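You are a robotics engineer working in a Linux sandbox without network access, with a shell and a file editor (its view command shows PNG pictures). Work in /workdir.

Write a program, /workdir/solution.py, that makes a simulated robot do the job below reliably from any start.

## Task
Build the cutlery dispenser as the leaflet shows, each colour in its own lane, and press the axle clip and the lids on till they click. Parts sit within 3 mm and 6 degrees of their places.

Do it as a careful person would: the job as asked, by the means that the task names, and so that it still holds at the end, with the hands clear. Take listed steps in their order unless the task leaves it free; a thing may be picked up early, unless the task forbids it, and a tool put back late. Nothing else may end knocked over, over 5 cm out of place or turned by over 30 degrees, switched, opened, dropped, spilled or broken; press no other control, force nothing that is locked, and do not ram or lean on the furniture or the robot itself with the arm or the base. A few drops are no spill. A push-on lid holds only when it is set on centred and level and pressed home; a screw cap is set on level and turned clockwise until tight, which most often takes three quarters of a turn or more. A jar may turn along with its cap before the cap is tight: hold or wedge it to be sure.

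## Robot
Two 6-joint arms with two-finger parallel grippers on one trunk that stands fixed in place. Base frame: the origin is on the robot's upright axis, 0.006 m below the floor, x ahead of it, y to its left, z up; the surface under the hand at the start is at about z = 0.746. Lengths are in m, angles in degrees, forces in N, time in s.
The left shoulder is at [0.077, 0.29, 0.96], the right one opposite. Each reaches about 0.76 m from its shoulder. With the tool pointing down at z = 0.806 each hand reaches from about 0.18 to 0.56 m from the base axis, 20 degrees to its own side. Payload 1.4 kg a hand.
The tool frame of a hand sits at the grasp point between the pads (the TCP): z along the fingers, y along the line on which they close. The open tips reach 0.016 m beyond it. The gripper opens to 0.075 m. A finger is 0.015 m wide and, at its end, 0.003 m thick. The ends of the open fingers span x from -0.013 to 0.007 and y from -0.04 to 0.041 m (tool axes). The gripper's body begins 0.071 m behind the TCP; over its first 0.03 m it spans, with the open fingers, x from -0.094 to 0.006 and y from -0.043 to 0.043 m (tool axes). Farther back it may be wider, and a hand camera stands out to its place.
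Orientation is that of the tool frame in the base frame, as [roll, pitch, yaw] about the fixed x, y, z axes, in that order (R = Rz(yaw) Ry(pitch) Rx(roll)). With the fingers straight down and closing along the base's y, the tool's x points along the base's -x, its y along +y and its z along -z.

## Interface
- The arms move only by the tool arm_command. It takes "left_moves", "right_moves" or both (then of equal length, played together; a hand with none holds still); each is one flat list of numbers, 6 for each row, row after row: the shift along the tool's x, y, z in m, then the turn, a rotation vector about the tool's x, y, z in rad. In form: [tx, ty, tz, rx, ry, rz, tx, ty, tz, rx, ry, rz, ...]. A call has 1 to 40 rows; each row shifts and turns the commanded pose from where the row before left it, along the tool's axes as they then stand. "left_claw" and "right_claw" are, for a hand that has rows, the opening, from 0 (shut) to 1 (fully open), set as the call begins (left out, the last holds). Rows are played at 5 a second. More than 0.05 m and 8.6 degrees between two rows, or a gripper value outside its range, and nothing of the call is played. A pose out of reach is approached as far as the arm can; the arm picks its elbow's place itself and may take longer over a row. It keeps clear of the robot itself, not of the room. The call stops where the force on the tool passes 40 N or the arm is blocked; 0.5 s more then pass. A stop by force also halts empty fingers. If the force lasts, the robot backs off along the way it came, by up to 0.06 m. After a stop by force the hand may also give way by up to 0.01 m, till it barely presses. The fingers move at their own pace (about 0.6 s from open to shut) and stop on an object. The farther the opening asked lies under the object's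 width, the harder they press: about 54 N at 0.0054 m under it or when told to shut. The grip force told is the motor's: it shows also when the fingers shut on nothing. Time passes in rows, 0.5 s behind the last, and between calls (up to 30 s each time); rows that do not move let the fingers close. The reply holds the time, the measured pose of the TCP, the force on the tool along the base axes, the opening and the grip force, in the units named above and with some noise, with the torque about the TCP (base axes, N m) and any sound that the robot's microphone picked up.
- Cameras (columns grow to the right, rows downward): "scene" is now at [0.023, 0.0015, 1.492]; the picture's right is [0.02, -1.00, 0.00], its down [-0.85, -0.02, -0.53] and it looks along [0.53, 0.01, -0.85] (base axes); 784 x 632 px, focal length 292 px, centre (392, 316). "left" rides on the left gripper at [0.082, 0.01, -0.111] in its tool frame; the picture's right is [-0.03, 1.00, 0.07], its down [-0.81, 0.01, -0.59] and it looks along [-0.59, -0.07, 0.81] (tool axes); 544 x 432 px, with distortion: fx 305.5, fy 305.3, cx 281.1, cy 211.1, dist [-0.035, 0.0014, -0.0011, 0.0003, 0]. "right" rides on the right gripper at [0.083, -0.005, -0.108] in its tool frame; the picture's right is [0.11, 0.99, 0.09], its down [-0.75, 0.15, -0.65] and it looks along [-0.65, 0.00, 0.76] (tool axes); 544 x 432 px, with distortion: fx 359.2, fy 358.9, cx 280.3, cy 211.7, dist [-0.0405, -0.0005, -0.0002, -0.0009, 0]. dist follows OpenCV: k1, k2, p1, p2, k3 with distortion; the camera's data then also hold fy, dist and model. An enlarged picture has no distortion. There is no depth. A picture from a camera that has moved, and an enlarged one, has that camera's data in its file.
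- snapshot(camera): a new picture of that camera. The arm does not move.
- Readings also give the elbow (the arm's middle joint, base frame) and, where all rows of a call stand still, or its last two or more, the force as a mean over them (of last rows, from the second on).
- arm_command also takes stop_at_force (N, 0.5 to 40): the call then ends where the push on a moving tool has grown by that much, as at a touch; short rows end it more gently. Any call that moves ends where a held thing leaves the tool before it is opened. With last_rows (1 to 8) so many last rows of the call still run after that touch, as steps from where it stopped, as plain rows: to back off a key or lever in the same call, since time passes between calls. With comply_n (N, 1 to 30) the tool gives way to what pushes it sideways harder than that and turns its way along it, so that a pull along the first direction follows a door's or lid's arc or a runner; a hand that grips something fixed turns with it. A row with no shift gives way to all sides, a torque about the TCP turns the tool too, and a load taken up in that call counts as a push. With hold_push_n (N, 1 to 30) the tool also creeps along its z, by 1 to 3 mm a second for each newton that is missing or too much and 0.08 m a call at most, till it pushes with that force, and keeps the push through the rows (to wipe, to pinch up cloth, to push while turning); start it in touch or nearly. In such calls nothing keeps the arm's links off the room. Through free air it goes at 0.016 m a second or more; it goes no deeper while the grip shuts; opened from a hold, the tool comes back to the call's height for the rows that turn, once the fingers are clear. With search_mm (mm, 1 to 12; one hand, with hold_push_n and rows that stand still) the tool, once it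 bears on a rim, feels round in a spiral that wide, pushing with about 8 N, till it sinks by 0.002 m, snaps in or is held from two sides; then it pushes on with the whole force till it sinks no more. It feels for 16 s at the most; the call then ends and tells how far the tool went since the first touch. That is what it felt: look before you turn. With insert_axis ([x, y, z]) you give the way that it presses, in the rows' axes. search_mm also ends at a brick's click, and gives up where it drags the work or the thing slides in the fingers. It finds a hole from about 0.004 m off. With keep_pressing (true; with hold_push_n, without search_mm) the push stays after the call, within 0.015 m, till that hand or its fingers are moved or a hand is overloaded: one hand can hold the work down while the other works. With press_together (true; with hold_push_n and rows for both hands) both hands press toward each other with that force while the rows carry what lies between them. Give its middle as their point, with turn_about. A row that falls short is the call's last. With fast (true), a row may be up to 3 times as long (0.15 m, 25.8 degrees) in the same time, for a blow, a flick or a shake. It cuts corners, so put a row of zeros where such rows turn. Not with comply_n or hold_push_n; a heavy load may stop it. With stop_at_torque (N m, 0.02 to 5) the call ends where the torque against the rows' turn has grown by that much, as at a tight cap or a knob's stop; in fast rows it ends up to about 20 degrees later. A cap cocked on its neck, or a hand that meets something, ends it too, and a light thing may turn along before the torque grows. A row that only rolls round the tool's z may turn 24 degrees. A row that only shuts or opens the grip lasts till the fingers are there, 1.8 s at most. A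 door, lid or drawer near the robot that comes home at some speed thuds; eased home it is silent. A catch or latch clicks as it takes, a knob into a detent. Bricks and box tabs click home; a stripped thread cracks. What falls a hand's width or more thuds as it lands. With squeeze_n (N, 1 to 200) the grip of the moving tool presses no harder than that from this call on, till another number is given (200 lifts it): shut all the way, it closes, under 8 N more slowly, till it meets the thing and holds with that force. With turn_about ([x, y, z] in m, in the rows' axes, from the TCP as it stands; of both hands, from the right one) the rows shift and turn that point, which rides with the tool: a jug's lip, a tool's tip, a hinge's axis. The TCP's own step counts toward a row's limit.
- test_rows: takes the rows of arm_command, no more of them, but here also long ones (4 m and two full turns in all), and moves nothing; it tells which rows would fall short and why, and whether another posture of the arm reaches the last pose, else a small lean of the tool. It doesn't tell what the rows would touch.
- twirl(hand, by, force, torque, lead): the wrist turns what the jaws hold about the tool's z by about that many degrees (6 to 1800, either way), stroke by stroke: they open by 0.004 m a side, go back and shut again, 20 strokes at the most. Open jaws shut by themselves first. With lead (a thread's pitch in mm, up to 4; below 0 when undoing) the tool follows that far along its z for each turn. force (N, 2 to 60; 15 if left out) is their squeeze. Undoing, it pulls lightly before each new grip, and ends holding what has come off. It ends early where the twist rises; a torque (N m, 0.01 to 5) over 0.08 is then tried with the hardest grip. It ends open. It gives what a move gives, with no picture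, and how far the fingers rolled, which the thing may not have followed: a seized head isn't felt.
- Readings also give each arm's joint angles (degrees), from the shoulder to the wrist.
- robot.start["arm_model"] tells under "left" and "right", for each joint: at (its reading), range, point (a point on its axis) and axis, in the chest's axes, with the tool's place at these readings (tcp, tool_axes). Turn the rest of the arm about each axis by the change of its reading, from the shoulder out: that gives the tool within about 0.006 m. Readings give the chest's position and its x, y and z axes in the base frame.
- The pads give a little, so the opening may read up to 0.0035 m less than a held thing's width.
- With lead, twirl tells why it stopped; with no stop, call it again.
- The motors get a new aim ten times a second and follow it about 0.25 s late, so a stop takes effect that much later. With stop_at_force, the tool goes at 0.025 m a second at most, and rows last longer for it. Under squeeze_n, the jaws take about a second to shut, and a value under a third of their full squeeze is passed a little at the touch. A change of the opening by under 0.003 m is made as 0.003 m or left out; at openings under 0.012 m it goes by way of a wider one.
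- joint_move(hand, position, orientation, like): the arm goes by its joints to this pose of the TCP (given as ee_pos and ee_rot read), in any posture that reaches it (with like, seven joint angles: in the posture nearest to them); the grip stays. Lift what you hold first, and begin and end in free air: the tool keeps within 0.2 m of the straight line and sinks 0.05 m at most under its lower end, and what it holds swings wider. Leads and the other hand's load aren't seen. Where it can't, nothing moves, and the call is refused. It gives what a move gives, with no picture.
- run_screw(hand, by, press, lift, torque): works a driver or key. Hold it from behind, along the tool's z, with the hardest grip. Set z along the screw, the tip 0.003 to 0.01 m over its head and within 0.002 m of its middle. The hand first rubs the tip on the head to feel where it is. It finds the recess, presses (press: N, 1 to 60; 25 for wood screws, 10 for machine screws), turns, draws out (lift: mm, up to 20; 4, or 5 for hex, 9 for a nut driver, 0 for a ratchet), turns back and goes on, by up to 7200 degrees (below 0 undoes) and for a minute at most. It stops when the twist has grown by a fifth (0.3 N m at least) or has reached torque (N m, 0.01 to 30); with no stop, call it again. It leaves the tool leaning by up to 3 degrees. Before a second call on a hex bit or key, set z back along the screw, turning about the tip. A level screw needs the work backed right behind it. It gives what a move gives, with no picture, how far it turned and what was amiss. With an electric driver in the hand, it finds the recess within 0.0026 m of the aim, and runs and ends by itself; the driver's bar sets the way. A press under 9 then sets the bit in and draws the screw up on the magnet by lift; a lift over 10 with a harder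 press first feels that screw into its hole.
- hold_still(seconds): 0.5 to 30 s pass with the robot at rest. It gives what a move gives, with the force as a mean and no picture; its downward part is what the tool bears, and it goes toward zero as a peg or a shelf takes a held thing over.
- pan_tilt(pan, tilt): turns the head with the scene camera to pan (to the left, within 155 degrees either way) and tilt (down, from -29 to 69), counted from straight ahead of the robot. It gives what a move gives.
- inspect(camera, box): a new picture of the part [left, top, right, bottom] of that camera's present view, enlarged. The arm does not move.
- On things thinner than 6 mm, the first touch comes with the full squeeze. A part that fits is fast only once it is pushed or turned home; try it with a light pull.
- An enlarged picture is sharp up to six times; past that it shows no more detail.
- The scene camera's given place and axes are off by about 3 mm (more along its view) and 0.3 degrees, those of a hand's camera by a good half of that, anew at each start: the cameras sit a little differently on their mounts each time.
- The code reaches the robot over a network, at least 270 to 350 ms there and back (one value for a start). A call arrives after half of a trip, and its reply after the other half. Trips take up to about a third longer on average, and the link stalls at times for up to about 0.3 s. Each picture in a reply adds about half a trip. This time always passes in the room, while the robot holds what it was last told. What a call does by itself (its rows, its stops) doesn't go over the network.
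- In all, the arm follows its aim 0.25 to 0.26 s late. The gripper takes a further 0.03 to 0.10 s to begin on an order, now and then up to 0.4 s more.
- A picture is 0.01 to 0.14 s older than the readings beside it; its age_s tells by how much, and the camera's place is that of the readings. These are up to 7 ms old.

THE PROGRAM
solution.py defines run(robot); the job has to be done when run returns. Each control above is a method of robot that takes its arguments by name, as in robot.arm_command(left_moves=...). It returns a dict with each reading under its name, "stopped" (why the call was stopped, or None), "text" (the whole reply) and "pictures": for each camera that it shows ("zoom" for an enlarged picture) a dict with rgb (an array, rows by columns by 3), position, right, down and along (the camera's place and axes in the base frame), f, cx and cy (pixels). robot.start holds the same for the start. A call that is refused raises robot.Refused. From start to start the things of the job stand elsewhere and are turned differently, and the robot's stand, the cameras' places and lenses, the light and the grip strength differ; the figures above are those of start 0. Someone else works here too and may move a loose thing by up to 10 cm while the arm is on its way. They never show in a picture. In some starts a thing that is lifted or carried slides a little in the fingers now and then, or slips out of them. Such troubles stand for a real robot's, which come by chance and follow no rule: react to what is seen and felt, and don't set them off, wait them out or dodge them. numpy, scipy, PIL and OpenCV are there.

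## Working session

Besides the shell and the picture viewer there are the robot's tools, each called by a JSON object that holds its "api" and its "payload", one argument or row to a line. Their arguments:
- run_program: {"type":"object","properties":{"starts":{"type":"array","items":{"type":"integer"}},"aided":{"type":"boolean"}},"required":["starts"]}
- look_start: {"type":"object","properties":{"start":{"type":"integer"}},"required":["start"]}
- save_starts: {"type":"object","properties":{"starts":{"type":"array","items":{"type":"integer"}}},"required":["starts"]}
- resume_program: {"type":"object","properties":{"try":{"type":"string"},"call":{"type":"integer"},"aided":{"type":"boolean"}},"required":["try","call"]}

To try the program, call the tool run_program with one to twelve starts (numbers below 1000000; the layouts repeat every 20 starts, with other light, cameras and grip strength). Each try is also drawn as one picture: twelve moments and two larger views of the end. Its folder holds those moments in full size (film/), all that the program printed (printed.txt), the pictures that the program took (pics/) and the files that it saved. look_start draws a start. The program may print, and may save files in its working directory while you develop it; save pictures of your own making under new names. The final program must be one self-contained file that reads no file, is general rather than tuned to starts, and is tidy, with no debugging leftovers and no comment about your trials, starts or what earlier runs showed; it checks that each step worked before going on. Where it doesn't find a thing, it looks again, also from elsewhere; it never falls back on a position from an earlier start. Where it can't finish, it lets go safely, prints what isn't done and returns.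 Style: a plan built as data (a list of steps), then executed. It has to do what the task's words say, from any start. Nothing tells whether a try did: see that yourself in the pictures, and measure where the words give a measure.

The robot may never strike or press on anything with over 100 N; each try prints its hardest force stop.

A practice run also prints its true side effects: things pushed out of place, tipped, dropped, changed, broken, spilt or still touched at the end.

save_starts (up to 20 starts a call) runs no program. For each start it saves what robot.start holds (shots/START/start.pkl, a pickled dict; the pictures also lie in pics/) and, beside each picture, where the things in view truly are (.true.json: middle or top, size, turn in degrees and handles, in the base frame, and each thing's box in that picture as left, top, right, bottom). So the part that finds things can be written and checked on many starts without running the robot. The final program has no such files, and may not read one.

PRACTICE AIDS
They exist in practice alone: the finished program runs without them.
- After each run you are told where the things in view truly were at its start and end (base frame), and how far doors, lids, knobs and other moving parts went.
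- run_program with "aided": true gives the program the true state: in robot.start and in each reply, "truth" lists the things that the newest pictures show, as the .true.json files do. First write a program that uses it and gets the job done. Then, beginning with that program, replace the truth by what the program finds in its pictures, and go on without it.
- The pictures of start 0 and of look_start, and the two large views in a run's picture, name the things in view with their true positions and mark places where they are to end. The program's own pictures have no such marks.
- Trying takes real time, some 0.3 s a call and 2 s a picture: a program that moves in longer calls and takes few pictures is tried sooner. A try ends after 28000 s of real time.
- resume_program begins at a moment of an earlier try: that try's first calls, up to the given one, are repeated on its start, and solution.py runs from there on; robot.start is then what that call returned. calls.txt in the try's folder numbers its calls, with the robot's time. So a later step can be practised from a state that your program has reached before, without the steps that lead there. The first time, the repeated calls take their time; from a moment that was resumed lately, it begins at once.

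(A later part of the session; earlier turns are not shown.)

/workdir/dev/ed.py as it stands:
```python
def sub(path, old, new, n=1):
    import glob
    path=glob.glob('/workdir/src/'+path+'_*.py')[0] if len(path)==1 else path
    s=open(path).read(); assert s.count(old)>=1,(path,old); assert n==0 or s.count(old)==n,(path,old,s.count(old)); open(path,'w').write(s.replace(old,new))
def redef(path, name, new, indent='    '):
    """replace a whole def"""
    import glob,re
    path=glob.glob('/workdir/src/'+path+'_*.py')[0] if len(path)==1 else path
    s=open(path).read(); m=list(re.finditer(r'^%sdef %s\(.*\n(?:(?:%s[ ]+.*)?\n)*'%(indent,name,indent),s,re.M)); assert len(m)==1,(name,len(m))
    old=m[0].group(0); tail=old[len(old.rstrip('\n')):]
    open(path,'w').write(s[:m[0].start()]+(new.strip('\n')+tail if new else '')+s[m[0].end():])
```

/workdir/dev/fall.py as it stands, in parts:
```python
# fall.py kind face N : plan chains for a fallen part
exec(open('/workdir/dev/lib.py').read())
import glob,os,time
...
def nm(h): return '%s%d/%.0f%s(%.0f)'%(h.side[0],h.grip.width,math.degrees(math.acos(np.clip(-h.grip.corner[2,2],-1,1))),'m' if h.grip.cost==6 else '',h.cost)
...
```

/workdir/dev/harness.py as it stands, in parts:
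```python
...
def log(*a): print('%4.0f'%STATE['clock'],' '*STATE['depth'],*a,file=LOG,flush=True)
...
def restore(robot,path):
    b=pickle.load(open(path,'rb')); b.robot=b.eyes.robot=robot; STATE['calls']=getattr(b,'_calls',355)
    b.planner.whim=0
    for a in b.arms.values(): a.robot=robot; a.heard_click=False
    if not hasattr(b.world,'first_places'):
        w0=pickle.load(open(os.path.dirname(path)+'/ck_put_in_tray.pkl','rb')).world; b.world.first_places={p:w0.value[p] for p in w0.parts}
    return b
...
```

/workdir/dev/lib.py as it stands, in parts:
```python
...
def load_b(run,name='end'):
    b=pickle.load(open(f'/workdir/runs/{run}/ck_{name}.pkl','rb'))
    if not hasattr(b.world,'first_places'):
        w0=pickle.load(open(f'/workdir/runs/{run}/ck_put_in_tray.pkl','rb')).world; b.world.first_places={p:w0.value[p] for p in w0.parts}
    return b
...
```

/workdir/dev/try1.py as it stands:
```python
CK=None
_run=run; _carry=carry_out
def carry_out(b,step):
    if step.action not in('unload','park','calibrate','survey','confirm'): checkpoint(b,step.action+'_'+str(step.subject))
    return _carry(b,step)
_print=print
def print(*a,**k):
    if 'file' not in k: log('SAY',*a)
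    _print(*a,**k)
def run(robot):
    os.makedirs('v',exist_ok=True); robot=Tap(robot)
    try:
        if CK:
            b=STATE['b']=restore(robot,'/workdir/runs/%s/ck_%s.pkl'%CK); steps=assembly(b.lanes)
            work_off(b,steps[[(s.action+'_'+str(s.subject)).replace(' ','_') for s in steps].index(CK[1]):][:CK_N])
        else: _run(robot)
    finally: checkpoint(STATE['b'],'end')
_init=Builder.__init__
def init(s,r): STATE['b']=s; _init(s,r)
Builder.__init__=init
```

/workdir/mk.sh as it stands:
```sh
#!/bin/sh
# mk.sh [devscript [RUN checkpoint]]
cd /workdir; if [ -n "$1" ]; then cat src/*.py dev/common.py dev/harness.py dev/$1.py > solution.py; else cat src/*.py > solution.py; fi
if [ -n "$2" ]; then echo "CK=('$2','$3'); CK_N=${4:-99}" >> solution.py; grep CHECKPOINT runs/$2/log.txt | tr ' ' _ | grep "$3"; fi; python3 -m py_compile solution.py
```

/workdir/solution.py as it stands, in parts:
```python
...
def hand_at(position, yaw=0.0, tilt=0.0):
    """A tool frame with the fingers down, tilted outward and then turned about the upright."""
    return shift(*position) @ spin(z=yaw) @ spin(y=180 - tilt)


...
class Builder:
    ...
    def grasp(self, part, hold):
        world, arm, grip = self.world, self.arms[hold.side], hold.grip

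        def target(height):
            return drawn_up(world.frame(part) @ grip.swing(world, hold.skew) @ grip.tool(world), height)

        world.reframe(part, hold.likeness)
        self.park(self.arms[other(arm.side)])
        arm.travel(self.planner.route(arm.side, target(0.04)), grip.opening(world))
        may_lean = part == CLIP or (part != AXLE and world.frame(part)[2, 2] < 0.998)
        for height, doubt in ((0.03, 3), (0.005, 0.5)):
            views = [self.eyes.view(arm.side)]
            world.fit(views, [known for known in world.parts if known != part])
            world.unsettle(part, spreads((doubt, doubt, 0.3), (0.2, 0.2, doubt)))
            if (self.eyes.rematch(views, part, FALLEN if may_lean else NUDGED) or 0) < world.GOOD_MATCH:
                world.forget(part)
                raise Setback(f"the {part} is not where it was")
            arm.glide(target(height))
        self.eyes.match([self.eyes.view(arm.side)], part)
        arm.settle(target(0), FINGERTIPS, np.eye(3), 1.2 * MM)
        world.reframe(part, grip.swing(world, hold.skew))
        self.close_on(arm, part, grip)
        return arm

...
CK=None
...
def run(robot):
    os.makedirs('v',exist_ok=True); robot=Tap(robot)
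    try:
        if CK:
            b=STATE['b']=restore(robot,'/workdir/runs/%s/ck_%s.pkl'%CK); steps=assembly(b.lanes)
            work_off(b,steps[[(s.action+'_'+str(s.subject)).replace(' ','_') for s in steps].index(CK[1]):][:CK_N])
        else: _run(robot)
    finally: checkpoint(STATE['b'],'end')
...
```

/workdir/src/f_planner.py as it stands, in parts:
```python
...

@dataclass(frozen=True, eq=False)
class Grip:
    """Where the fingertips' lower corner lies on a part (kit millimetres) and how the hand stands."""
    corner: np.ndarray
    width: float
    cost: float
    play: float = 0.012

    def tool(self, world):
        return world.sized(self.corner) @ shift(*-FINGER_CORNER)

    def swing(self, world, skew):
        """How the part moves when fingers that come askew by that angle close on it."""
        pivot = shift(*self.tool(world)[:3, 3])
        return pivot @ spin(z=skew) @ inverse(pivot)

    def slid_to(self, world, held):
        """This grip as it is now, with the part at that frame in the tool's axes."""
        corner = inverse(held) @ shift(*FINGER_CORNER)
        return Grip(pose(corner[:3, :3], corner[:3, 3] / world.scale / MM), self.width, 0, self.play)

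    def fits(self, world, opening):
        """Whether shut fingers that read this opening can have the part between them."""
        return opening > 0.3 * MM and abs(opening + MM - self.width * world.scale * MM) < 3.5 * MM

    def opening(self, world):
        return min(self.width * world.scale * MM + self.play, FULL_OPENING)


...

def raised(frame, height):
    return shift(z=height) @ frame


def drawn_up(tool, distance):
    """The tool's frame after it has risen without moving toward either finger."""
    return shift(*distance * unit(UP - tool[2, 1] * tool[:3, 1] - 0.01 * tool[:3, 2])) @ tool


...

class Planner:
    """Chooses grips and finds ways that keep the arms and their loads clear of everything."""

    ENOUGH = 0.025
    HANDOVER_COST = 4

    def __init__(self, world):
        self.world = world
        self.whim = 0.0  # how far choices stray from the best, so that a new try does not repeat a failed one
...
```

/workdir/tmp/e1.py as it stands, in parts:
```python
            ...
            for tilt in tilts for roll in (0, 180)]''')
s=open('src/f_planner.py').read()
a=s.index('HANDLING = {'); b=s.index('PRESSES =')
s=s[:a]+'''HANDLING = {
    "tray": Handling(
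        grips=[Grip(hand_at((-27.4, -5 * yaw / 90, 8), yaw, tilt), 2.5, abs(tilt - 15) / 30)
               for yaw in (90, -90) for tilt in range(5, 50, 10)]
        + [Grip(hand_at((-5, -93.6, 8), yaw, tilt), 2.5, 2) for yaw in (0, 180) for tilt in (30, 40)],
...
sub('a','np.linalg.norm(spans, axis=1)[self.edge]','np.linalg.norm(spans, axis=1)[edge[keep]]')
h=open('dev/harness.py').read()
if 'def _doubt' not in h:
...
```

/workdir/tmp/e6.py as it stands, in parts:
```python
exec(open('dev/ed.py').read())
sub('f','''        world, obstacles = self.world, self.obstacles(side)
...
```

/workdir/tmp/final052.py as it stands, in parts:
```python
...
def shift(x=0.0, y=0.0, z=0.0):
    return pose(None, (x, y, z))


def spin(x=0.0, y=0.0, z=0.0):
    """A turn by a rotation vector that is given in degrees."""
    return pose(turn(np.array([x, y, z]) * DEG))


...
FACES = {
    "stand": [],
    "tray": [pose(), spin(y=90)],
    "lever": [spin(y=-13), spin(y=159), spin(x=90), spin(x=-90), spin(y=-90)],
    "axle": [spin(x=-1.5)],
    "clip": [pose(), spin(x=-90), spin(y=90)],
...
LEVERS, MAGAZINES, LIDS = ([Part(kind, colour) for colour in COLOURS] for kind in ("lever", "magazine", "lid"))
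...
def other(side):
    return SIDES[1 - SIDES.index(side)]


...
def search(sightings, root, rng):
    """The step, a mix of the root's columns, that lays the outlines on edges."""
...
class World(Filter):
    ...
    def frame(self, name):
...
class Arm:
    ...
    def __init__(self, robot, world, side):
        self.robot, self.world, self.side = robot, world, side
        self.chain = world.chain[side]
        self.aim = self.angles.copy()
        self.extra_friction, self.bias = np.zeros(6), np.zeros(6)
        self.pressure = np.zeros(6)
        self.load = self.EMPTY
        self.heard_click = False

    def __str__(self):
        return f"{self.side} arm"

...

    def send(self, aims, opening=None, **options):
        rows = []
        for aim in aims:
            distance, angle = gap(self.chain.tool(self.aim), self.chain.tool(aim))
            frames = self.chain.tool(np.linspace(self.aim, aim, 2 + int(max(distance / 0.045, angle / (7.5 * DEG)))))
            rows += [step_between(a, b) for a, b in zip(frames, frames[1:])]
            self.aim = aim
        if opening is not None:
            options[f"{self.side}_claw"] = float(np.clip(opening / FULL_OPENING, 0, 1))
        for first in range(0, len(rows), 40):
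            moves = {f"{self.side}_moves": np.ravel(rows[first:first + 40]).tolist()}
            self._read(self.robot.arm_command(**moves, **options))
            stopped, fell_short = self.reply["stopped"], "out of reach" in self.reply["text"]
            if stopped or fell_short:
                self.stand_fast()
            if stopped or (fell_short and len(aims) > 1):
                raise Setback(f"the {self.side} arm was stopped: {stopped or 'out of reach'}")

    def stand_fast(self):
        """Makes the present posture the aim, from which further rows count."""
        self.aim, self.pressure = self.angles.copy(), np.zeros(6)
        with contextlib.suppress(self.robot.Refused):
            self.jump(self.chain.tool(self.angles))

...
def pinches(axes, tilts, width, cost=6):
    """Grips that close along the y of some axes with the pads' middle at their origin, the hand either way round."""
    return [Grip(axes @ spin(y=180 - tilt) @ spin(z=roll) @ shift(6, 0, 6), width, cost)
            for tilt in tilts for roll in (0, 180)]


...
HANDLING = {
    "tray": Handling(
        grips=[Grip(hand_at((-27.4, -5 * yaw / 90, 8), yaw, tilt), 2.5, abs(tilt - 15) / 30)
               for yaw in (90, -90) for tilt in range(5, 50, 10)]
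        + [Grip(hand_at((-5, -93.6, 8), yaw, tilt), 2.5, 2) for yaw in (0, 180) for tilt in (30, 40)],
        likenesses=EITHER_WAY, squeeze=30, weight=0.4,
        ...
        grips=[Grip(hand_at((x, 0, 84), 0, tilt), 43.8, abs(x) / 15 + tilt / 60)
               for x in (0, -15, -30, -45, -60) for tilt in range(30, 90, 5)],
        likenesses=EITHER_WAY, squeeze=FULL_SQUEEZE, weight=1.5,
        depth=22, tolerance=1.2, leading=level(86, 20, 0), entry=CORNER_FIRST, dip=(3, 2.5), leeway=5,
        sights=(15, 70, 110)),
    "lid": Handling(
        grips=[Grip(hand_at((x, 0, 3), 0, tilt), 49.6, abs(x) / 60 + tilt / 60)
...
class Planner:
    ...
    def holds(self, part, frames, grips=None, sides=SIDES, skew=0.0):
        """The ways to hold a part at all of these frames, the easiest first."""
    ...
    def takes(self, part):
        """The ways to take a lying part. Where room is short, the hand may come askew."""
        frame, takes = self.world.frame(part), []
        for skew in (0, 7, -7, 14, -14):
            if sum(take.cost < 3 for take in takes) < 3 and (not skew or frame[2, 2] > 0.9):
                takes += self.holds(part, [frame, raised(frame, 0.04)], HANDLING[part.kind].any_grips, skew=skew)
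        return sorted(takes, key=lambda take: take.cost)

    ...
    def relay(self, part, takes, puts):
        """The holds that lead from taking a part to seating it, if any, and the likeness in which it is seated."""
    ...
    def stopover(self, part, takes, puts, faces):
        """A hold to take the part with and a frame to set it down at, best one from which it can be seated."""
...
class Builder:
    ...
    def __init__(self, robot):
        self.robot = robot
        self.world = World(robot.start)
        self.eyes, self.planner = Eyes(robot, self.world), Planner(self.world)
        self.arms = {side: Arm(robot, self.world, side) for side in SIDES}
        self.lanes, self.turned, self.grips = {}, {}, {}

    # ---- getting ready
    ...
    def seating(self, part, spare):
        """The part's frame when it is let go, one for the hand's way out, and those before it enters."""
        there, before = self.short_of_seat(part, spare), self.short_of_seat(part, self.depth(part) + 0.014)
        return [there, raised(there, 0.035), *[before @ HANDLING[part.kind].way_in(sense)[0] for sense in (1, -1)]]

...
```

```bash
cd /workdir && sed -n 5,76p src/b_models.py; ./vw 053_start167 2 700 214 219 >/dev/null; awk '$1>100 && $1<300' runs/053_start167/log.txt | grep -E 'mv l [0-9]+  err' | cut -c1-80 | head -14
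```

```text
COLOURS = ("green", "orange", "blue")
LANES = (66.1, 0.0, -66.1)
FRONT, SIDE, DECK, TOP = -33.6, 105.0, 56.0, 77.7
BORE_X, BORE_Z = -9.55, 65.0
POCKET_FRONT, POCKET_BACK = 14.9, 192.5
TRAY_X, TRAY_Z = -65.7, 7.2
MAGAZINE_HEIGHT, LID_HEIGHT, LID_SKIRT, CLIP_HEIGHT, AXLE_LENGTH = 109.4, 15.1, 8.0, 42.0, 227.5


def lane_label(lane):
    """The coloured frame on the stand's front that tells a lane's colour."""
    return rectangle([FRONT], (lane - 23.3, lane + 23.3), (30.7, 53.9))


def stand_shape():
    def between_lanes(half):
        borders = [-SIDE] + [lane + sign * half for lane in LANES[::-1] for sign in (-1, 1)] + [SIDE]
        return zip(borders[::2], borders[1::2])

    wide, walls, rim = (-SIDE, SIDE), (DECK, TOP), (TRAY_Z, 12.2)
    boss = [(0, DECK), (0, TOP), (-17.2, TOP), (FRONT, 64.7), (FRONT, DECK)]
    pieces = [box((FRONT, 198), wide, (0, DECK)), box((0, POCKET_FRONT), wide, walls),
              box((POCKET_BACK, 198), wide, walls), box((-25.4, 6.5), (SIDE, 124), (39.4, 55.1)),
              box((-101.5, FRONT), wide, (0, TRAY_Z)), box((-101.5, -97.8), wide, rim),
              box((-97.8, FRONT), (97, SIDE), rim), box((-97.8, FRONT), (-97, -SIDE), rim)]
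    pieces += [box((POCKET_FRONT, POCKET_BACK), y, walls) for y in between_lanes(22.8)]
    pieces += [prism(boss, y) for y in between_lanes(20.6)]
    pieces += [box((FRONT, -18.9), (lane - 20.6, lane + 20.6), (DECK, 64.5)) for lane in LANES]
    return Shape(pieces, [lane_label(lane) for lane in LANES] + [ring(3.4, y, BORE_X, BORE_Z) for y in wide])


def lever_shape():
    wide = (-20, 20)
    hub = prism(rounded(8.7, 8.7, 3.2, 0)[:, :2], wide)
    return Shape([hub, box((-37.3, -8), wide, (0.2, 6.6)), box((-42.5, -37.3), wide, (0.2, 25))], spacing=1)


def magazine_shape():
    body = np.vstack([level(85.4, 19.6, 0), level(87.7, 21.9, 3), level(87.7, 21.9, MAGAZINE_HEIGHT)])
    windows = [rectangle((-49.7, 49.7), [y], (31.5, 88.1)) for y in (-21.9, 21.9)]
    return Shape([body], [level(86, 20.2, MAGAZINE_HEIGHT)] + windows)


def clip_shape():
    thick = (-2.9, 2.9)
    prong = np.array([(2.5, 12.8), (10.55, 12.8), (9.1, 0), (3.8, 0), (2.5, 1.4)])
    flank = np.array([(10.55, 12.8), (10.9, 16), (10.9, CLIP_HEIGHT)])
    profiles = prong, prong * [-1, 1], [*flank, *flank * [-1, 1]]
    return Shape([prism(profile, thick) for profile in profiles], spacing=1)


SHAPES = {
    "stand": stand_shape(),
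    "lever": lever_shape(),
    "magazine": magazine_shape(),
    "lid": Shape([box((-90.7, 90.7), (-24.8, 24.8), (0, LID_HEIGHT))], spacing=1.5),
    "tray": Shape([np.vstack([rounded(27.9, 94.1, 3.3, 0), rounded(28.9, 95.1, 3.3, 22)])], spacing=1.5),
    "axle": Shape([rod((-16, 8.7), (0, 8.7)), rod((0, 3), (211, 3)), rod((211, 2), (220, 2)),
                   rod((220, 3), (223.5, 3), (AXLE_LENGTH, 1.2))], spacing=1),
    "clip": clip_shape(),
}

# How high each kind's origin lies over the table as the kit is laid out.
LAID_OUT = {"stand": 0, "lever": 17.2, "magazine": 7.8, "lid": 8.0, "tray": 8.0, "axle": 24.8, "clip": 7.9}

# The ways in which each kind can lie by itself.
FACES = {
    "stand": [],
    "tray": [pose(), spin(y=90)],
    "lever": [spin(y=-13), spin(y=159), spin(x=90), spin(x=-90), spin(y=-90)],
    "axle": [spin(x=-1.5)],
 117     mv l 20  err [ 0.1 -0.3  0.6 -0.4  0.4  0.2] F [0. 1. 2.] 
 133     mv l 21  err [-1.2 -1.6  2.  -1.2 -0.1 -0.5] F [-2. -3. -2.] 
 151     mv l 27  err [ 0.2 -0.1  1.9 -2.   0.5  0.9] F [-5.  4.  1.] 
 154     mv l 3  err [ 0.  -0.   2.4 -1.8  0.2  0.4] F [ 4. -2. -0.] 
 157     mv l 5  err [-0.2  0.3  0.8 -0.3  0.3 -0. ] F [-0.  1.  2.] 
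 159      mv l 2  err [-0.1  0.  -0.3 -0.5  0.2 -0.2] F [0. 1. 0.] 
 161      mv l 2  err [-0.1 -0.1  0.1 -0.3 -0.1 -0.2] F [-2.  2.  1.] 
 162      mv l 2  err [ 0.   0.  -0.  -0.3  0.2  0. ] F [-2.  2.  1.] 
 164      mv l 2  err [ 0.  -0.  -0.  -0.4  0.1  0. ] F [-4.  3.  1.] 
 166      mv l 2  err [ 0.1  0.1  0.1 -0.4  0.  -0.2] F [ 0. -1. -1.] 
 183     mv l 25  err [-1.4 -1.   0.4  0.1 -0.5 -0.7] F [3. 2. 1.] 
 192     mv l 25  err [-0.1 -0.   0.8 -0.6 -0.   0.5] F [-4.  2. -1.] 
 194     mv l 2  err [-0.3  0.   0.5  0.2  0.1  0.2] F [0. 0. 1.] 
 197     mv l 4  err [-0.2  0.5 -0.3  0.3  0.   0.2] F [0. 1. 2.] 
```

View /workdir/tmp/m.jpg

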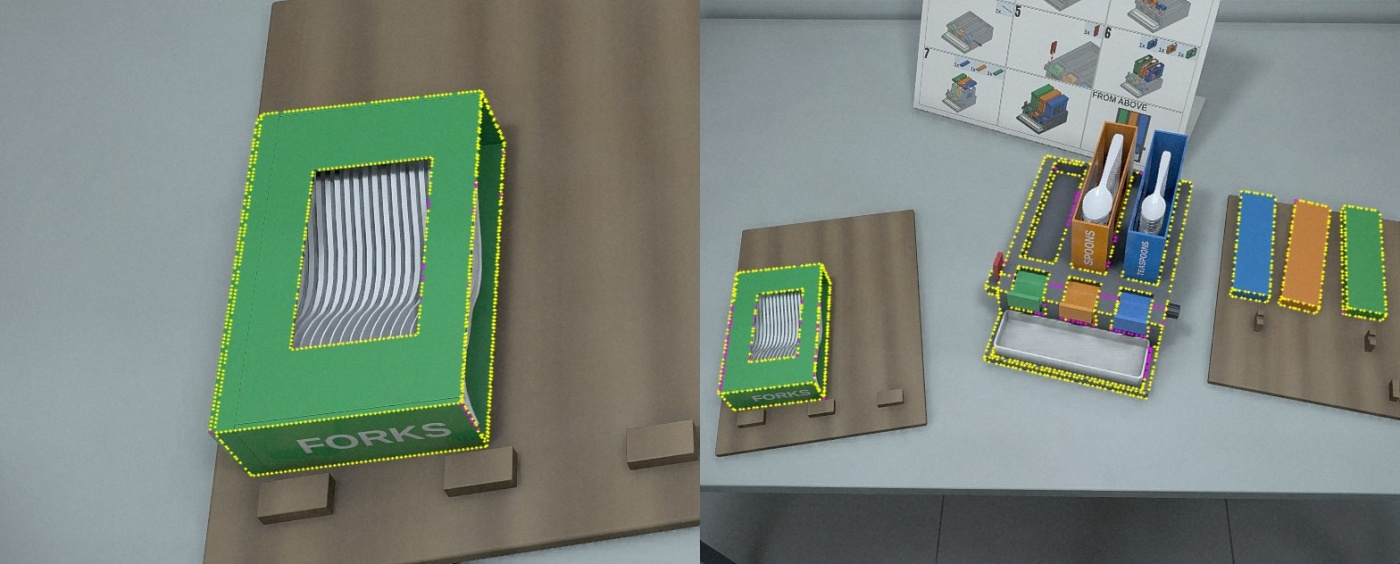

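```bash
cd /workdir && python3 - <<'E'
import glob,re,numpy as np
for f in sorted(glob.glob('runs/04[0-2]*/log.txt')+glob.glob('runs/053*/log.txt')+glob.glob('runs/037*/log.txt')):
    L=open(f).read().split('\n')
    for i,l in enumerate(L):
        if 'TEXT' in l and ('reach' in l or 'stopped' in l):
            o='r' if 'left hand' in l else 'l'
            def errs(LL): return [float(re.search(r'err \[ *(\S+)',x).group(1)) for x in LL if re.search(r'mv %s \d\d +err'%o,x)]
            print(f[5:18],l.split()[0],'STOP' if 'stopped' in l else 'reach',o,'before',errs(L[:i])[-6:],'after',errs(L[i:])[:7])
E
```

```text
037_start80/l 967 STOP l before [-0.1, -0.0, 0.0, -0.1, 0.1, -0.1] after [-0.1, -0.3, -0.2, -0.6, -0.3, -0.4]
037_start92/l 116 reach r before [-0.1, 0.0, -0.2, -0.0, -0.0] after [-0.2, -0.1, -0.3, -0.3, -0.2, 0.1, -0.4]
037_start96/l 761 STOP l before [0.0, -0.0, -0.1, -0.1, -0.3, -0.1] after []
040_start100/ 926 reach r before [-0.7, -0.2, -0.5, -0.1, -0.4, -0.2] after [-0.3, 0.2, -0.6, -0.1, -0.0, -0.0, -0.5]
040_start116/ 1119 reach r before [-0.0, 0.0, -0.1, -0.1, 0.1, -0.2] after [0.0, -0.1, 0.0, 0.1, -0.0, 0.1, 0.2]
040_start118/ 777 reach r before [-0.3, -0.0, -0.1, -0.2, -0.0, -0.0] after [0.0, 0.5, 0.2, 0.2, -0.1, -0.0, 0.1]
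041_start101/ 383 STOP r before [-0.0, -0.4, -0.5, -0.3, -0.4, -0.1] after [-0.3, -0.4, -0.5, -0.5, -0.7, -0.2, -0.2]
042_start115/ 601 reach l before [-0.2, -0.3, -0.2, 0.0, -0.2, 0.1] after [-0.2, -0.1, -0.1, 0.2, -0.0, 0.1, 0.0]
042_start115/ 1013 reach r before [0.2, 0.4, -0.0, 0.3, 0.2, 0.1] after [0.2, 0.1, -0.0, 0.4, 0.0, 0.3, 0.3]
042_start117/ 850 reach r before [-0.0, -0.4, -0.3, 0.0, -0.1, 0.0] after [-0.0, -0.2, -0.3, -0.2, -0.0, 0.0, -0.3]
042_start121/ 384 reach r before [0.0, -0.1, 0.2, -0.1, 0.1, -0.1] after [-0.0, 0.2, -0.1, 0.2, 0.1, 0.1, -0.1]
042_start130/ 912 reach r before [0.3, 0.0, 0.2, 0.0, 0.1, 0.2] after [0.2, -0.1, 0.3, -0.1, 0.5, 0.4, 0.0]
042_start130/ 1001 reach r before [0.2, 0.0, 0.1, 0.2, 0.2, -0.1] after [0.3, -0.1, 0.5, 0.4, 0.0, 0.1, 0.0]
053_start167/ 121 STOP l before [-0.1, -0.1, -0.2, 0.1] after [-1.2, 0.2, -1.4, -0.1, -1.1, -0.6, -0.2]
053_start167/ 967 STOP r before [-0.1, -0.1, -0.0, -0.0, 0.1, 0.2] after []
053_start196/ 1101 reach r before [0.1, -0.0, -0.0, -0.1, 0.1, -0.2] after [-0.0, -0.1, -0.3, 0.1, -0.1, 0.3, 0.0]
```

```bash
cd /workdir && python3 - <<'E'
exec(open('dev/ed.py').read())
sub('e','''                self.stand_fast()
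            if stopped or (''','''                self.stand_fast()
            if stopped:
                self.partner.stand_fast()
            if stopped or (''')
sub('e','''        self.heard_click = False

    def __str__''','''        self.heard_click = False
        self.partner = None

    def __str__''')
sub('e','''    def send(self, aims, opening=None, **options):
''','''    def send(self, aims, opening=None, **options):
        """Plays the rows that lead through some aims. After a stop, the former aims of both arms are void."""
''')
sub('h','''        self.lanes, self.turned, self.grips = {}, {}, {}
''','''        for side, arm in self.arms.items():
            arm.partner = self.arms[other(side)]
        self.lanes, self.turned, self.grips = {}, {}, {}
''')
sub('f','''               for x in (0, -15, -30, -45, -60) for tilt in range(30, 90, 5)],
''','''               for x in (0, -15, -30, -45, -60) for tilt in range(30, 90, 5)],
        makeshifts=(*pinches(shift(0, 20.5, 98.7) @ spin(x=-90), (-30, -15, 0, 15, 30), 21.3),
                    *pinches(shift(68.7, 20.5, 65) @ spin(x=-90) @ spin(z=90), (-30, -15, 0, 15, 30), 38),
                    *pinches(shift(-68.7, 20.5, 65) @ spin(x=-90) @ spin(z=90), (-30, -15, 0, 15, 30), 38)),
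''')
s=open('dev/harness.py').read().replace("a.robot=robot; a.heard_click=False","a.robot=robot; a.heard_click=False; a.partner=b.arms[other(a.side)]"); open('dev/harness.py','w').write(s)
E
cat dev/fall.py; cat > dev/t.py <<'E'
exec(open('/workdir/dev/lib.py').read())
b=load_b('053_start167'); p=MAGAZINES[0]; b.planner.whim=0; w=b.world; pl=b.planner
print(w.frame(p))
ix=lambda h:'%s%d(%.1f)'%(h.side[0],HANDLING['magazine'].makeshifts.index(h.grip),h.cost)
t=time.time(); takes=pl.takes(p); puts=pl.holds(p,b.seating(p,0)); print([ix(h) for h in takes],len(puts),time.time()-t)
r=pl.relay(p,takes,[q for q in puts if q.cost<puts[0].cost+6]); print(r and (ix(r[0][0]),nm(r[0][1])),time.time()-t)
take,f=pl.stopover(p,takes,puts,FACES['magazine']); print(ix(take),f,time.time()-t)
E
python3 dev/t.py
```

```text
# fall.py kind face N : plan chains for a fallen part
exec(open('/workdir/dev/lib.py').read())
import glob,os,time
from multiprocessing import Pool
kind=sys.argv[1]; face=eval(sys.argv[2]); runs=[os.path.basename(d) for d in sorted(glob.glob('runs/03[347]*')) if 'is built' in open(d+'/log.txt').read()]
def nm(h): return '%s%d/%.0f%s(%.0f)'%(h.side[0],h.grip.width,math.degrees(math.acos(np.clip(-h.grip.corner[2,2],-1,1))),'m' if h.grip.cost==6 else '',h.cost)
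def one(i):
    rng=np.random.default_rng(i); run=runs[i%len(runs)]
    p=next(p for p in KIT if p.kind==kind and p.colour in('orange','plain','red'))
    b=load_b(run,{'clip':'snap_on_clip','axle':'thread_axle','lid':'press_on_orange_lid','tray':'put_in_tray'}.get(kind,'put_in_orange_'+kind)); w,pl=b.world,b.planner; pl.whim=0
    for s in SIDES: w.angles[s]=w.posture(s,resting(s))
    a,z=w.frame(p)[:3,3].copy(),b.seat(p)[:3,3]; obs=pl.obstacles('left',[p,*w.arm_solids('right')]); spare=.56*b.depth(p)*(p==AXLE)
    for _ in range(300):
        c=a+(z-a)*rng.uniform(0,.6)+rng.normal(0,.025,3)
        F=shift(c[0],c[1],w.frame('table')[2,3]+.008-carry(face,p.shape.corners*w.scale)[:,2].min())@spin(z=rng.uniform(0,360) if p.shape.radius<.05 else heading(w.frame(p))+rng.normal(0,12))@face
        if pl.room([(p.shape,w.enlarged(F)[None])],obs,floor=0)>.002: break
    else: return run[-2:]+' no room'
    w.place(p,F,FOUND); o=run[-2:]+' (%.2f %.2f %4.0f) '%(*F[:2,3],np.degrees(np.arctan2(F[1,2],F[0,2]))); t=time.time()
    for tol in (9,10,99,99):
        takes,puts=pl.takes(p),pl.holds(p,b.seating(p,spare))
        if not takes: return o+'NO TAKE '+max((why(b,s,p,g,[w.frame(p)@l]) for s in SIDES for g in HANDLING[kind].any_grips for l in HANDLING[kind].likenesses[:2] if (w.frame(p)@l@g.corner)[2,2]<-.5),key=lambda t:-99 if t=='far' or '[-' in t[:8] else float(t.split('[(')[1].split(',')[0]),default='')
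        r=pl.relay(p,takes,[x for x in puts if x.cost<puts[0].cost+tol])
        if r: return o+' '.join(map(nm,r[0]))+' ok %.0fs'%(time.time()-t)
        try: take,F=pl.stopover(p,takes,puts,FACES[kind])
        except Setback: return o+'NO STOP '+' '.join(map(nm,takes[:6]))+' %d'%len(list(pl.clearings(p,FACES[kind])))
        w.place(p,F,FOUND); o+=nm(take)+'>%.0f '%F[2,2]
    return o+'LOOP'
with Pool(2) as P: print(*P.map(one,range(int(sys.argv[3]))),sep='\n')
[[ 0.99  0.    0.14  0.45]
 [ 0.14 -0.01 -0.99  0.39]
 [-0.    1.   -0.01  0.78]
 [ 0.    0.    0.    1.  ]]
['l29(3.0)', 'l11(3.0)', 'l12(3.0)', 'l13(3.0)', 'l14(3.0)', 'l20(3.0)', 'l21(3.0)', 'l22(3.0)', 'l23(3.0)', 'l24(3.0)', 'l25(3.0)', 'l26(3.0)', 'l27(3.0)', 'l28(3.0)', 'l16(3.0)', 'l4(3.0)', 'l6(3.0)', 'l8(3.0)', 'l15(3.0)', 'l10(3.0)', 'l18(3.1)', 'l17(3.1)', 'l19(3.4)', 'l2(5.8)'] 46 0.5116009712219238
('l11(3.0)', 'r-60/70+(0.0)') 0.5658345222473145
l29(3.0) [[ 0.78 -0.63 -0.    0.56]
 [ 0.63  0.78  0.    0.31]
 [ 0.   -0.    1.    0.76]
 [ 0.    0.    0.    1.  ]] 2.4044532775878906
```

```bash
cd /workdir && python3 - <<'E'
s=open('dev/harness.py').read().replace(".index(CK[1]):]",".index(CK_AT or CK[1]):]").replace("CK=None\n","CK=CK_AT=None\n"); open('dev/harness.py','w').write(s)
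E
./mk.sh try1 053_start167 end 1; echo "CK_AT='put_in_green_magazine'" >> solution.py
```

```text
_973__CHECKPOINT_end_call_534
```

{"api": "resume_program", "payload": {
  "try": "053_start167",
  "call": 534
}}

```text
start 167: the program crashed; ended at 987 s after 0 calls; force stops 0; side effects: none; picture: runs/054_start167/film.png
truly, at the start (base frame, m): dispenser stand middle [0.55, -0.039, 0.787], turned -103.0 degrees; catch tray middle [0.419, -0.266, 0.769], turned 78.0 degrees; green lever middle [0.393, 0.201, 0.774], turned -66.0 degrees; green magazine middle [0.561, 0.381, 0.81], turned 105.0 degrees; orange lever middle [0.379, 0.279, 0.774], turned -69.0 degrees; orange magazine middle [0.563, 0.225, 0.81], turned 115.0 degrees; blue lever middle [0.375, 0.342, 0.774], turned -72.0 degrees; blue magazine middle [0.556, 0.311, 0.81], turned 99.0 degrees; lever axle middle [0.473, -0.305, 0.774], turned 168.0 degrees; green magazine lid middle [0.581, -0.39, 0.766], turned 78.0 degrees; orange magazine lid middle [0.591, -0.318, 0.766], turned 73.0 degrees; axle clip middle [0.393, -0.388, 0.778], turned 78.0 degrees; magazine board middle [0.498, 0.288, 0.758], turned -79.0 degrees; axle board middle [0.531, -0.318, 0.763], turned -102.0 degrees
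truly, at the end (base frame, m): dispenser stand middle [0.553, -0.03, 0.787], turned -104.0 degrees; catch tray middle [0.449, -0.011, 0.768], turned -104.0 degrees; green lever middle [0.498, 0.039, 0.819], turned -104.0 degrees; green magazine middle [0.46, 0.336, 0.779], turned 110.0 degrees; orange lever middle [0.483, -0.021, 0.819], turned -104.0 degrees; orange magazine middle [0.602, -0.051, 0.855], turned 76.0 degrees; blue lever middle [0.467, -0.081, 0.819], turned -105.0 degrees; blue magazine middle [0.586, -0.111, 0.855], turned 76.0 degrees; lever axle middle [0.498, -0.024, 0.811], turned 166.0 degrees; green magazine lid middle [0.581, -0.39, 0.766], turned 78.0 degrees; orange magazine lid middle [0.591, -0.318, 0.766], turned 73.0 degrees; blue magazine lid middle [0.608, -0.253, 0.766], turned 78.0 degrees; axle clip middle [0.524, 0.075, 0.823], turned 75.0 degrees; magazine board middle [0.497, 0.293, 0.758], turned -81.0 degrees; axle board middle [0.531, -0.317, 0.763], turned -102.0 degrees
Traceback (most recent call last):
  File "solution.py", line 2652, in run
    work_off(b,steps[[(s.action+'_'+str(s.subject)).replace(' ','_') for s in steps].index(CK[1]):][:CK_N])
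                     ~~~~~~~~~~~~~~~~~~~~~~~~~~~~~~~~~~~~~~~~~~~~~~~~~~~~~~~~~~~~~~~~~~~~~^^^^^^^
ValueError: 'end' is not in list
```

```bash
cd /workdir && grep -v ' fit ' runs/054_start167/log.txt | cut -c1-160 | head -70
```

```text
   0  CHECKPOINT end call 534
```

```bash
cd /workdir && grep -n "CK" dev/harness.py dev/try1.py | cut -c1-90; sed -i 's/.index(CK\[1\]):/.index(CK_AT or CK[1]):/; s/^CK=None/CK=CK_AT=None/' dev/try1.py; grep -c partner dev/harness.py; ./mk.sh try1 053_start167 end 1; echo "CK_AT='put_in_green_magazine'" >> solution.py
```

```text
dev/harness.py:94:    b._calls=STATE['calls']; flush(); pickle.dump(MOVES,open('moves.pkl'
dev/try1.py:1:CK=None
dev/try1.py:13:        if CK:
dev/try1.py:14:            b=STATE['b']=restore(robot,'/workdir/runs/%s/ck_%s.pkl'%CK); st
dev/try1.py:15:            work_off(b,steps[[(s.action+'_'+str(s.subject)).replace(' ','_'
1
_973__CHECKPOINT_end_call_534
```

{"api": "resume_program", "payload": {
  "try": "053_start167",
  "call": 534
}}

```text
start 167: the program ran to its end; ended at 1120 s after 65 calls; force stops 0; side effects: none; picture: runs/055_start167/film.png
truly, at the start (base frame, m): dispenser stand middle [0.55, -0.039, 0.787], turned -103.0 degrees; catch tray middle [0.419, -0.266, 0.769], turned 78.0 degrees; green lever middle [0.393, 0.201, 0.774], turned -66.0 degrees; green magazine middle [0.561, 0.381, 0.81], turned 105.0 degrees; orange lever middle [0.379, 0.279, 0.774], turned -69.0 degrees; orange magazine middle [0.563, 0.225, 0.81], turned 115.0 degrees; blue lever middle [0.375, 0.342, 0.774], turned -72.0 degrees; blue magazine middle [0.556, 0.311, 0.81], turned 99.0 degrees; lever axle middle [0.473, -0.305, 0.774], turned 168.0 degrees; green magazine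 lid middle [0.581, -0.39, 0.766], turned 78.0 degrees; orange magazine lid middle [0.591, -0.318, 0.766], turned 73.0 degrees; axle clip middle [0.393, -0.388, 0.778], turned 78.0 degrees; magazine board middle [0.498, 0.288, 0.758], turned -79.0 degrees; axle board middle [0.531, -0.318, 0.763], turned -102.0 degrees
truly, at the end (base frame, m): dispenser stand middle [0.553, -0.03, 0.787], turned -104.0 degrees; catch tray middle [0.449, -0.011, 0.768], turned -104.0 degrees; green lever middle [0.498, 0.039, 0.819], turned -104.0 degrees; green magazine middle [0.465, 0.332, 0.779], turned 110.0 degrees; orange lever middle [0.483, -0.021, 0.819], turned -104.0 degrees; orange magazine middle [0.602, -0.051, 0.855], turned 76.0 degrees; blue lever middle [0.467, -0.081, 0.819], turned -105.0 degrees; blue magazine middle [0.586, -0.111, 0.855], turned 76.0 degrees; lever axle middle [0.498, -0.024, 0.811], turned 166.0 degrees; green magazine lid middle [0.581, -0.39, 0.766], turned 78.0 degrees; orange magazine lid middle [0.591, -0.318, 0.766], turned 73.0 degrees; blue magazine lid middle [0.608, -0.253, 0.766], turned 78.0 degrees; axle clip middle [0.524, 0.075, 0.823], turned 75.0 degrees; magazine board middle [0.497, 0.293, 0.758], turned -81.0 degrees; axle board middle [0.531, -0.317, 0.763], turned -102.0 degrees
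put in the green magazine: the left arm is not where it was sent
put in the green magazine: the left arm is not where it was sent
put in the green magazine: the left arm is not where it was sent
put in the green magazine: the left arm is not where it was sent
put in the green magazine: the left arm is not where it was sent
put in the green magazine: the left arm is not where it was sent
```

```bash
cd /workdir && grep -v ' fit ' runs/055_start167/log.txt | cut -c1-150 | head -50
```

```text
   0  CHECKPOINT put_in_green magazine call 534
   0  put_in green magazine
   0   fetch green magazine
   0    take_stock
   0    grasp green magazine left 3.0 grip([69. 12. 63.] z[-0.   -0.87  0.5 ] c6.0)
 994     mv l 18  err [ 0.   0.1 -1.6  1.3 -0.4  0.4] F [-5. -3. -0.] 
 996     mv l 2  err [-0.  -0.4 -0.9  0.5 -0.2 -0.1] F [-6. -1. -0.] 
 998     mv l 3  err [ 0.5  0.6  0.  -1.2  0.5 -0. ] F [2. 1. 8.] 
1001      mv l 2  err [-0.1  1.3 -0.1 -1.6  0.1 -0.4] F [-2.  0.  8.] 
1002      mv l 2  err [-0.   1.2 -0.1 -1.5  0.1 -0.4] F [-1.  1. 10.] 
1002  SAY put in the green magazine: the left arm is not where it was sent
1002  recover
1005   mv l 6 T0 err [ 0.   0.3 -0.9  1.2 -0.   0.5] F [ 0. -0. -1.] 
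1005  put_in green magazine
1005   fetch green magazine
1005    take_stock
1011     mv l 18  err [ 0.3 -0.1 -1.2  1.2  0.1  0.7] F [3. 2. 1.] 
1011    grasp green magazine left 3.1 grip([-4. 13. 99.] z[ 0.26 -0.97 -0.  ] c6.0)
1016     mv l 14  err [ 0.3 -0.1 -1.1  1.8  0.1  0.4] F [-0. -0.  1.] 
1019     mv l 1  err [ 0.3 -0.6  0.1  1.   0.1  0.4] F [-0.  0.  2.] 
1021     mv l 3  err [ 0.2  0.6  0.1 -0.6 -0.2  0.2] F [-1.  1.  5.] 
1023      mv l 2  err [-0.1  1.4 -0.1 -0.9 -0.6 -0.2] F [-1.  1.  8.] 
1025      mv l 2  err [ 0.   1.2  0.1 -1.  -0.4  0. ] F [-4.  1. 10.] 
1025  SAY put in the green magazine: the left arm is not where it was sent
1025  recover
1027   mv l 5 T0 err [-0.2 -0.9  0.4  0.2  0.5 -0.4] F [ 1.  0. -1.] 
1027  put_in green magazine
1027   fetch green magazine
1027    take_stock
1031     mv l 14  err [-0.  -0.9 -0.1  0.9  0.4 -0.3] F [ 1. -1. -2.] 
1031    grasp green magazine left 3.8 grip([69. 13. 61.] z[-0.   -0.97  0.26] c6.0)
1038     mv l 17  err [-0.2 -0.7 -0.3  1.  -0.2  0.3] F [-6. -1.  0.] 
1040     mv l 1  err [-0.1 -0.1 -0.1  0.6 -0.1 -0.1] F [1. 0. 1.] 
1043     mv l 4  err [ 0.2  0.1  1.  -1.1 -0.1 -0.3] F [3. 1. 6.] 
1045      mv l 2  err [ 0.1  1.1 -0.  -0.4 -0.  -0.2] F [ 0. -1.  8.] 
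1047      mv l 2  err [-0.   1.1 -0.  -0.4 -0.1 -0.3] F [-2.  0.  9.] 
1047  SAY put in the green magazine: the left arm is not where it was sent
1047  recover
1050   mv l 6 T0 err [-0.2 -0.2 -0.5  0.2 -0.   0.8] F [ 0. -0. -2.] 
1050  put_in green magazine
1050   fetch green magazine
1050    take_stock
1055     mv l 17  err [ 0.2 -1.2  0.3  0.4  0.3  0.3] F [2. 2. 2.] 
1055    grasp green magazine left 3.2 grip([69. 13. 61.] z[-0.   -0.97  0.26] c6.0)
1062     mv l 17  err [ 0.1 -0.4 -1.   1.3  0.1  0. ] F [-6. -0.  1.] 
1064     mv l 1  err [ 0.2 -0.4 -0.2  0.3  0.1 -0. ] F [-0.  0.  1.] 
1066     mv l 3  err [ 0.3  0.4  0.4 -1.4  0.1  0.1] F [1. 0. 6.] 
1069      mv l 2  err [ 0.   1.1 -0.  -1.4 -0.3 -0.1] F [-2.  1.  8.] 
1070      mv l 2  err [-0.   1.1 -0.  -1.3 -0.3 -0.2] F [-2.  1. 10.] 
1070  SAY put in the green magazine: the left arm is not where it was sent
```

```bash
cd /workdir && python3 - <<'E'
exec(open('dev/ed.py').read())
s=open('src/f_planner.py').read(); i=s.index('        makeshifts=(*pinches(shift(0, 20.5'); j=s.index('        likenesses',i)
s=s[:i]+'''        makeshifts=tuple(Grip(hand_at((x, tilt / 2 - 25, 98.5), 90, tilt), 1.7, 12)
                         for x in (-86.8, 86.8) for tilt in range(50, 75, 5)),
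'''+s[j:]; open('src/f_planner.py','w').write(s)
E
python3 dev/t.py; ./mk.sh try1 053_start167 end 1; echo "CK_AT='put_in_green_magazine'; TRIES=3" >> solution.py
```

```text
[[ 0.99  0.    0.14  0.45]
 [ 0.14 -0.01 -0.99  0.39]
 [-0.    1.   -0.01  0.78]
 [ 0.    0.    0.    1.  ]]
['l6(6.0)', 'l7(6.0)', 'l8(6.0)', 'l5(6.9)', 'l4(7.3)', 'l9(7.6)', 'l3(9.7)', 'l2(15.7)'] 46 0.48198485374450684
('l4(7.3)', 'r-60/70-(0.0)') 1.26202392578125
l6(6.0) [[-0.78  0.63 -0.    0.56]
 [-0.63 -0.78  0.    0.31]
 [-0.    0.    1.    0.76]
 [ 0.    0.    0.    1.  ]] 2.688903331756592
_973__CHECKPOINT_end_call_534
```

{"api": "resume_program", "payload": {
  "try": "053_start167",
  "call": 534
}}

```text
start 167: the program ran to its end; ended at 1043 s after 26 calls; force stops 0; side effects: none; picture: runs/056_start167/film.png
truly, at the start (base frame, m): dispenser stand middle [0.55, -0.039, 0.787], turned -103.0 degrees; catch tray middle [0.419, -0.266, 0.769], turned 78.0 degrees; green lever middle [0.393, 0.201, 0.774], turned -66.0 degrees; green magazine middle [0.561, 0.381, 0.81], turned 105.0 degrees; orange lever middle [0.379, 0.279, 0.774], turned -69.0 degrees; orange magazine middle [0.563, 0.225, 0.81], turned 115.0 degrees; blue lever middle [0.375, 0.342, 0.774], turned -72.0 degrees; blue magazine middle [0.556, 0.311, 0.81], turned 99.0 degrees; lever axle middle [0.473, -0.305, 0.774], turned 168.0 degrees; green magazine lid middle [0.581, -0.39, 0.766], turned 78.0 degrees; orange magazine lid middle [0.591, -0.318, 0.766], turned 73.0 degrees; axle clip middle [0.393, -0.388, 0.778], turned 78.0 degrees; magazine board middle [0.498, 0.288, 0.758], turned -79.0 degrees; axle board middle [0.531, -0.318, 0.763], turned -102.0 degrees
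truly, at the end (base frame, m): dispenser stand middle [0.553, -0.03, 0.787], turned -104.0 degrees; catch tray middle [0.449, -0.011, 0.768], turned -104.0 degrees; green lever middle [0.498, 0.039, 0.819], turned -104.0 degrees; green magazine middle [0.462, 0.335, 0.779], turned 111.0 degrees; orange lever middle [0.483, -0.021, 0.819], turned -104.0 degrees; orange magazine middle [0.602, -0.051, 0.855], turned 76.0 degrees; blue lever middle [0.467, -0.081, 0.819], turned -105.0 degrees; blue magazine middle [0.586, -0.111, 0.855], turned 76.0 degrees; lever axle middle [0.498, -0.024, 0.811], turned 166.0 degrees; green magazine lid middle [0.581, -0.39, 0.766], turned 78.0 degrees; orange magazine lid middle [0.591, -0.318, 0.766], turned 73.0 degrees; blue magazine lid middle [0.608, -0.253, 0.766], turned 78.0 degrees; axle clip middle [0.524, 0.075, 0.823], turned 75.0 degrees; magazine board middle [0.497, 0.293, 0.758], turned -81.0 degrees; axle board middle [0.531, -0.317, 0.763], turned -102.0 degrees; cutlery dispenser leaflet middle [0.901, 0.002, 0.883], turned -112.0 degrees
put in the green magazine: the left arm is not where it was sent
put in the green magazine: the left arm is not where it was sent
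put in the green magazine: the left arm is not where it was sent
```

```bash
cd /workdir && grep -v ' fit ' runs/056_start167/log.txt | cut -c1-150 | head -40
```

```text
   0  CHECKPOINT put_in_green magazine call 534
   0  put_in green magazine
   0   fetch green magazine
   0    take_stock
   0    grasp green magazine left 7.3 grip([-87.  10.  98.] z[ 0.    0.94 -0.34] c12.0)
 994     mv l 17  err [-0.1  0.4 -1.8  2.1  0.2  0.3] F [-6.  0.  0.] 
 997     mv l 1  err [-0.2  0.9 -1.   0.3 -1.   0.1] F [-7.  1.  3.] 
 999     mv l 4  err [-0.6  2.5  0.  -2.5 -3.2 -0. ] F [-1. -4. 14.] 
 999  SAY put in the green magazine: the left arm is not where it was sent
 999  recover
1002   mv l 6 T0 err [ 0.1 -0.5  0.2  0.1  0.3 -0.1] F [ 0. -0. -2.] 
1002  put_in green magazine
1002   fetch green magazine
1002    take_stock
1008     mv l 17  err [ 0.  -0.5 -0.5 -0.3  0.3  0.4] F [3. 3. 1.] 
1008    grasp green magazine left 8.6 grip([-87.  10.  98.] z[ 0.    0.94 -0.34] c12.0)
1015     mv l 17  err [ 0.1 -0.3  0.1  1.1  0.3  0.3] F [-4.  1.  1.] 
1017     mv l 2  err [ 0.   0.3  0.1  0.1 -1.6 -0.1] F [-3.  2.  5.] 
1020     mv l 4  err [-0.6  2.1  0.4 -2.4 -4.6  0. ] F [ 3. -2. 12.] 
1020  SAY put in the green magazine: the left arm is not where it was sent
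1020  recover
1023   mv l 5 T0 err [ 0.1  0.6 -1.9  1.2  0.8  0. ] F [-1.  1. -3.] 
1023  put_in green magazine
1023   fetch green magazine
1023    take_stock
1028     mv l 17  err [ 0.1 -0.7 -0.2 -0.2  0.7  0.4] F [2. 2. 2.] 
1028    grasp green magazine left 8.3 grip([-87.  10.  98.] z[ 0.    0.94 -0.34] c12.0)
1036     mv l 17  err [-0.1 -0.  -0.4  1.   0.1 -0.3] F [-7.  2.  2.] 
1038     mv l 1  err [ 0.1  0.1  0.4 -0.6 -1.3 -0. ] F [0. 1. 4.] 
1040     mv l 4  err [-0.3  1.8  1.9 -4.  -2.7 -0. ] F [-1. -1. 11.] 
1040  SAY put in the green magazine: the left arm is not where it was sent
1040  recover
1043   mv l 5 T0 err [ 0.1 -0.3 -0.3  0.5  1.3  0.1] F [ 0.  0. -2.] 
1043  CHECKPOINT end call 560
```

```bash
cd /workdir && python3 - <<'E'
exec(open('dev/ed.py').read())
s=open('src/f_planner.py').read(); i=s.index('def raised('); j=s.index('class Planner')
helpers=s[i:j]; s=s[:i]+s[j:]; k=s.index('@dataclass(frozen=True, eq=False)'); s=s[:k]+helpers+s[k:]
open('src/f_planner.py','w').write(s)
sub('f','''    play: float = 0.012
''','''    play: float = 0.012
    reaches_in: bool = False  # whether a finger goes inside the part
''')
sub('f','90, tilt), 1.7, 12)','90, tilt), 1.7, 12, reaches_in=True)')
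sub('h','''        world, arm, grip = self.world, self.arms[hold.side], hold.grip

        def target(height):
            return drawn_up(world''','''        world, arm, grip = self.world, self.arms[hold.side], hold.grip
        drawn = drawn_back if grip.reaches_in else drawn_up

        def target(height):
            return drawn(world''')
E
./mk.sh try1 053_start167 end 1; echo "CK_AT='put_in_green_magazine'; TRIES=3" >> solution.py
```

```text
_973__CHECKPOINT_end_call_534
```

{"api": "resume_program", "payload": {
  "try": "053_start167",
  "call": 534
}}

```text
start 167: the program ran to its end; ended at 1069 s after 45 calls; force stops 0; side effects: none; picture: runs/057_start167/film.png
truly, at the start (base frame, m): dispenser stand middle [0.55, -0.039, 0.787], turned -103.0 degrees; catch tray middle [0.419, -0.266, 0.769], turned 78.0 degrees; green lever middle [0.393, 0.201, 0.774], turned -66.0 degrees; green magazine middle [0.561, 0.381, 0.81], turned 105.0 degrees; orange lever middle [0.379, 0.279, 0.774], turned -69.0 degrees; orange magazine middle [0.563, 0.225, 0.81], turned 115.0 degrees; blue lever middle [0.375, 0.342, 0.774], turned -72.0 degrees; blue magazine middle [0.556, 0.311, 0.81], turned 99.0 degrees; lever axle middle [0.473, -0.305, 0.774], turned 168.0 degrees; green magazine lid middle [0.581, -0.39, 0.766], turned 78.0 degrees; orange magazine lid middle [0.591, -0.318, 0.766], turned 73.0 degrees; axle clip middle [0.393, -0.388, 0.778], turned 78.0 degrees; magazine board middle [0.498, 0.288, 0.758], turned -79.0 degrees; axle board middle [0.531, -0.318, 0.763], turned -102.0 degrees
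truly, at the end (base frame, m): dispenser stand middle [0.553, -0.03, 0.787], turned -104.0 degrees; catch tray middle [0.449, -0.011, 0.768], turned -104.0 degrees; green lever middle [0.498, 0.039, 0.819], turned -104.0 degrees; green magazine middle [0.452, 0.349, 0.779], turned 113.0 degrees; orange lever middle [0.483, -0.021, 0.819], turned -104.0 degrees; orange magazine middle [0.602, -0.051, 0.855], turned 76.0 degrees; blue lever middle [0.467, -0.081, 0.819], turned -105.0 degrees; blue magazine middle [0.586, -0.111, 0.855], turned 76.0 degrees; lever axle middle [0.498, -0.024, 0.811], turned 166.0 degrees; green magazine lid middle [0.581, -0.39, 0.766], turned 78.0 degrees; orange magazine lid middle [0.591, -0.318, 0.766], turned 73.0 degrees; blue magazine lid middle [0.608, -0.253, 0.766], turned 78.0 degrees; axle clip middle [0.524, 0.075, 0.823], turned 75.0 degrees; magazine board middle [0.496, 0.293, 0.758], turned -80.0 degrees; axle board middle [0.531, -0.317, 0.763], turned -102.0 degrees
put in the green magazine: the fingers missed the green magazine
put in the green magazine: the fingers missed the green magazine
put in the green magazine: the left arm does not reach
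```

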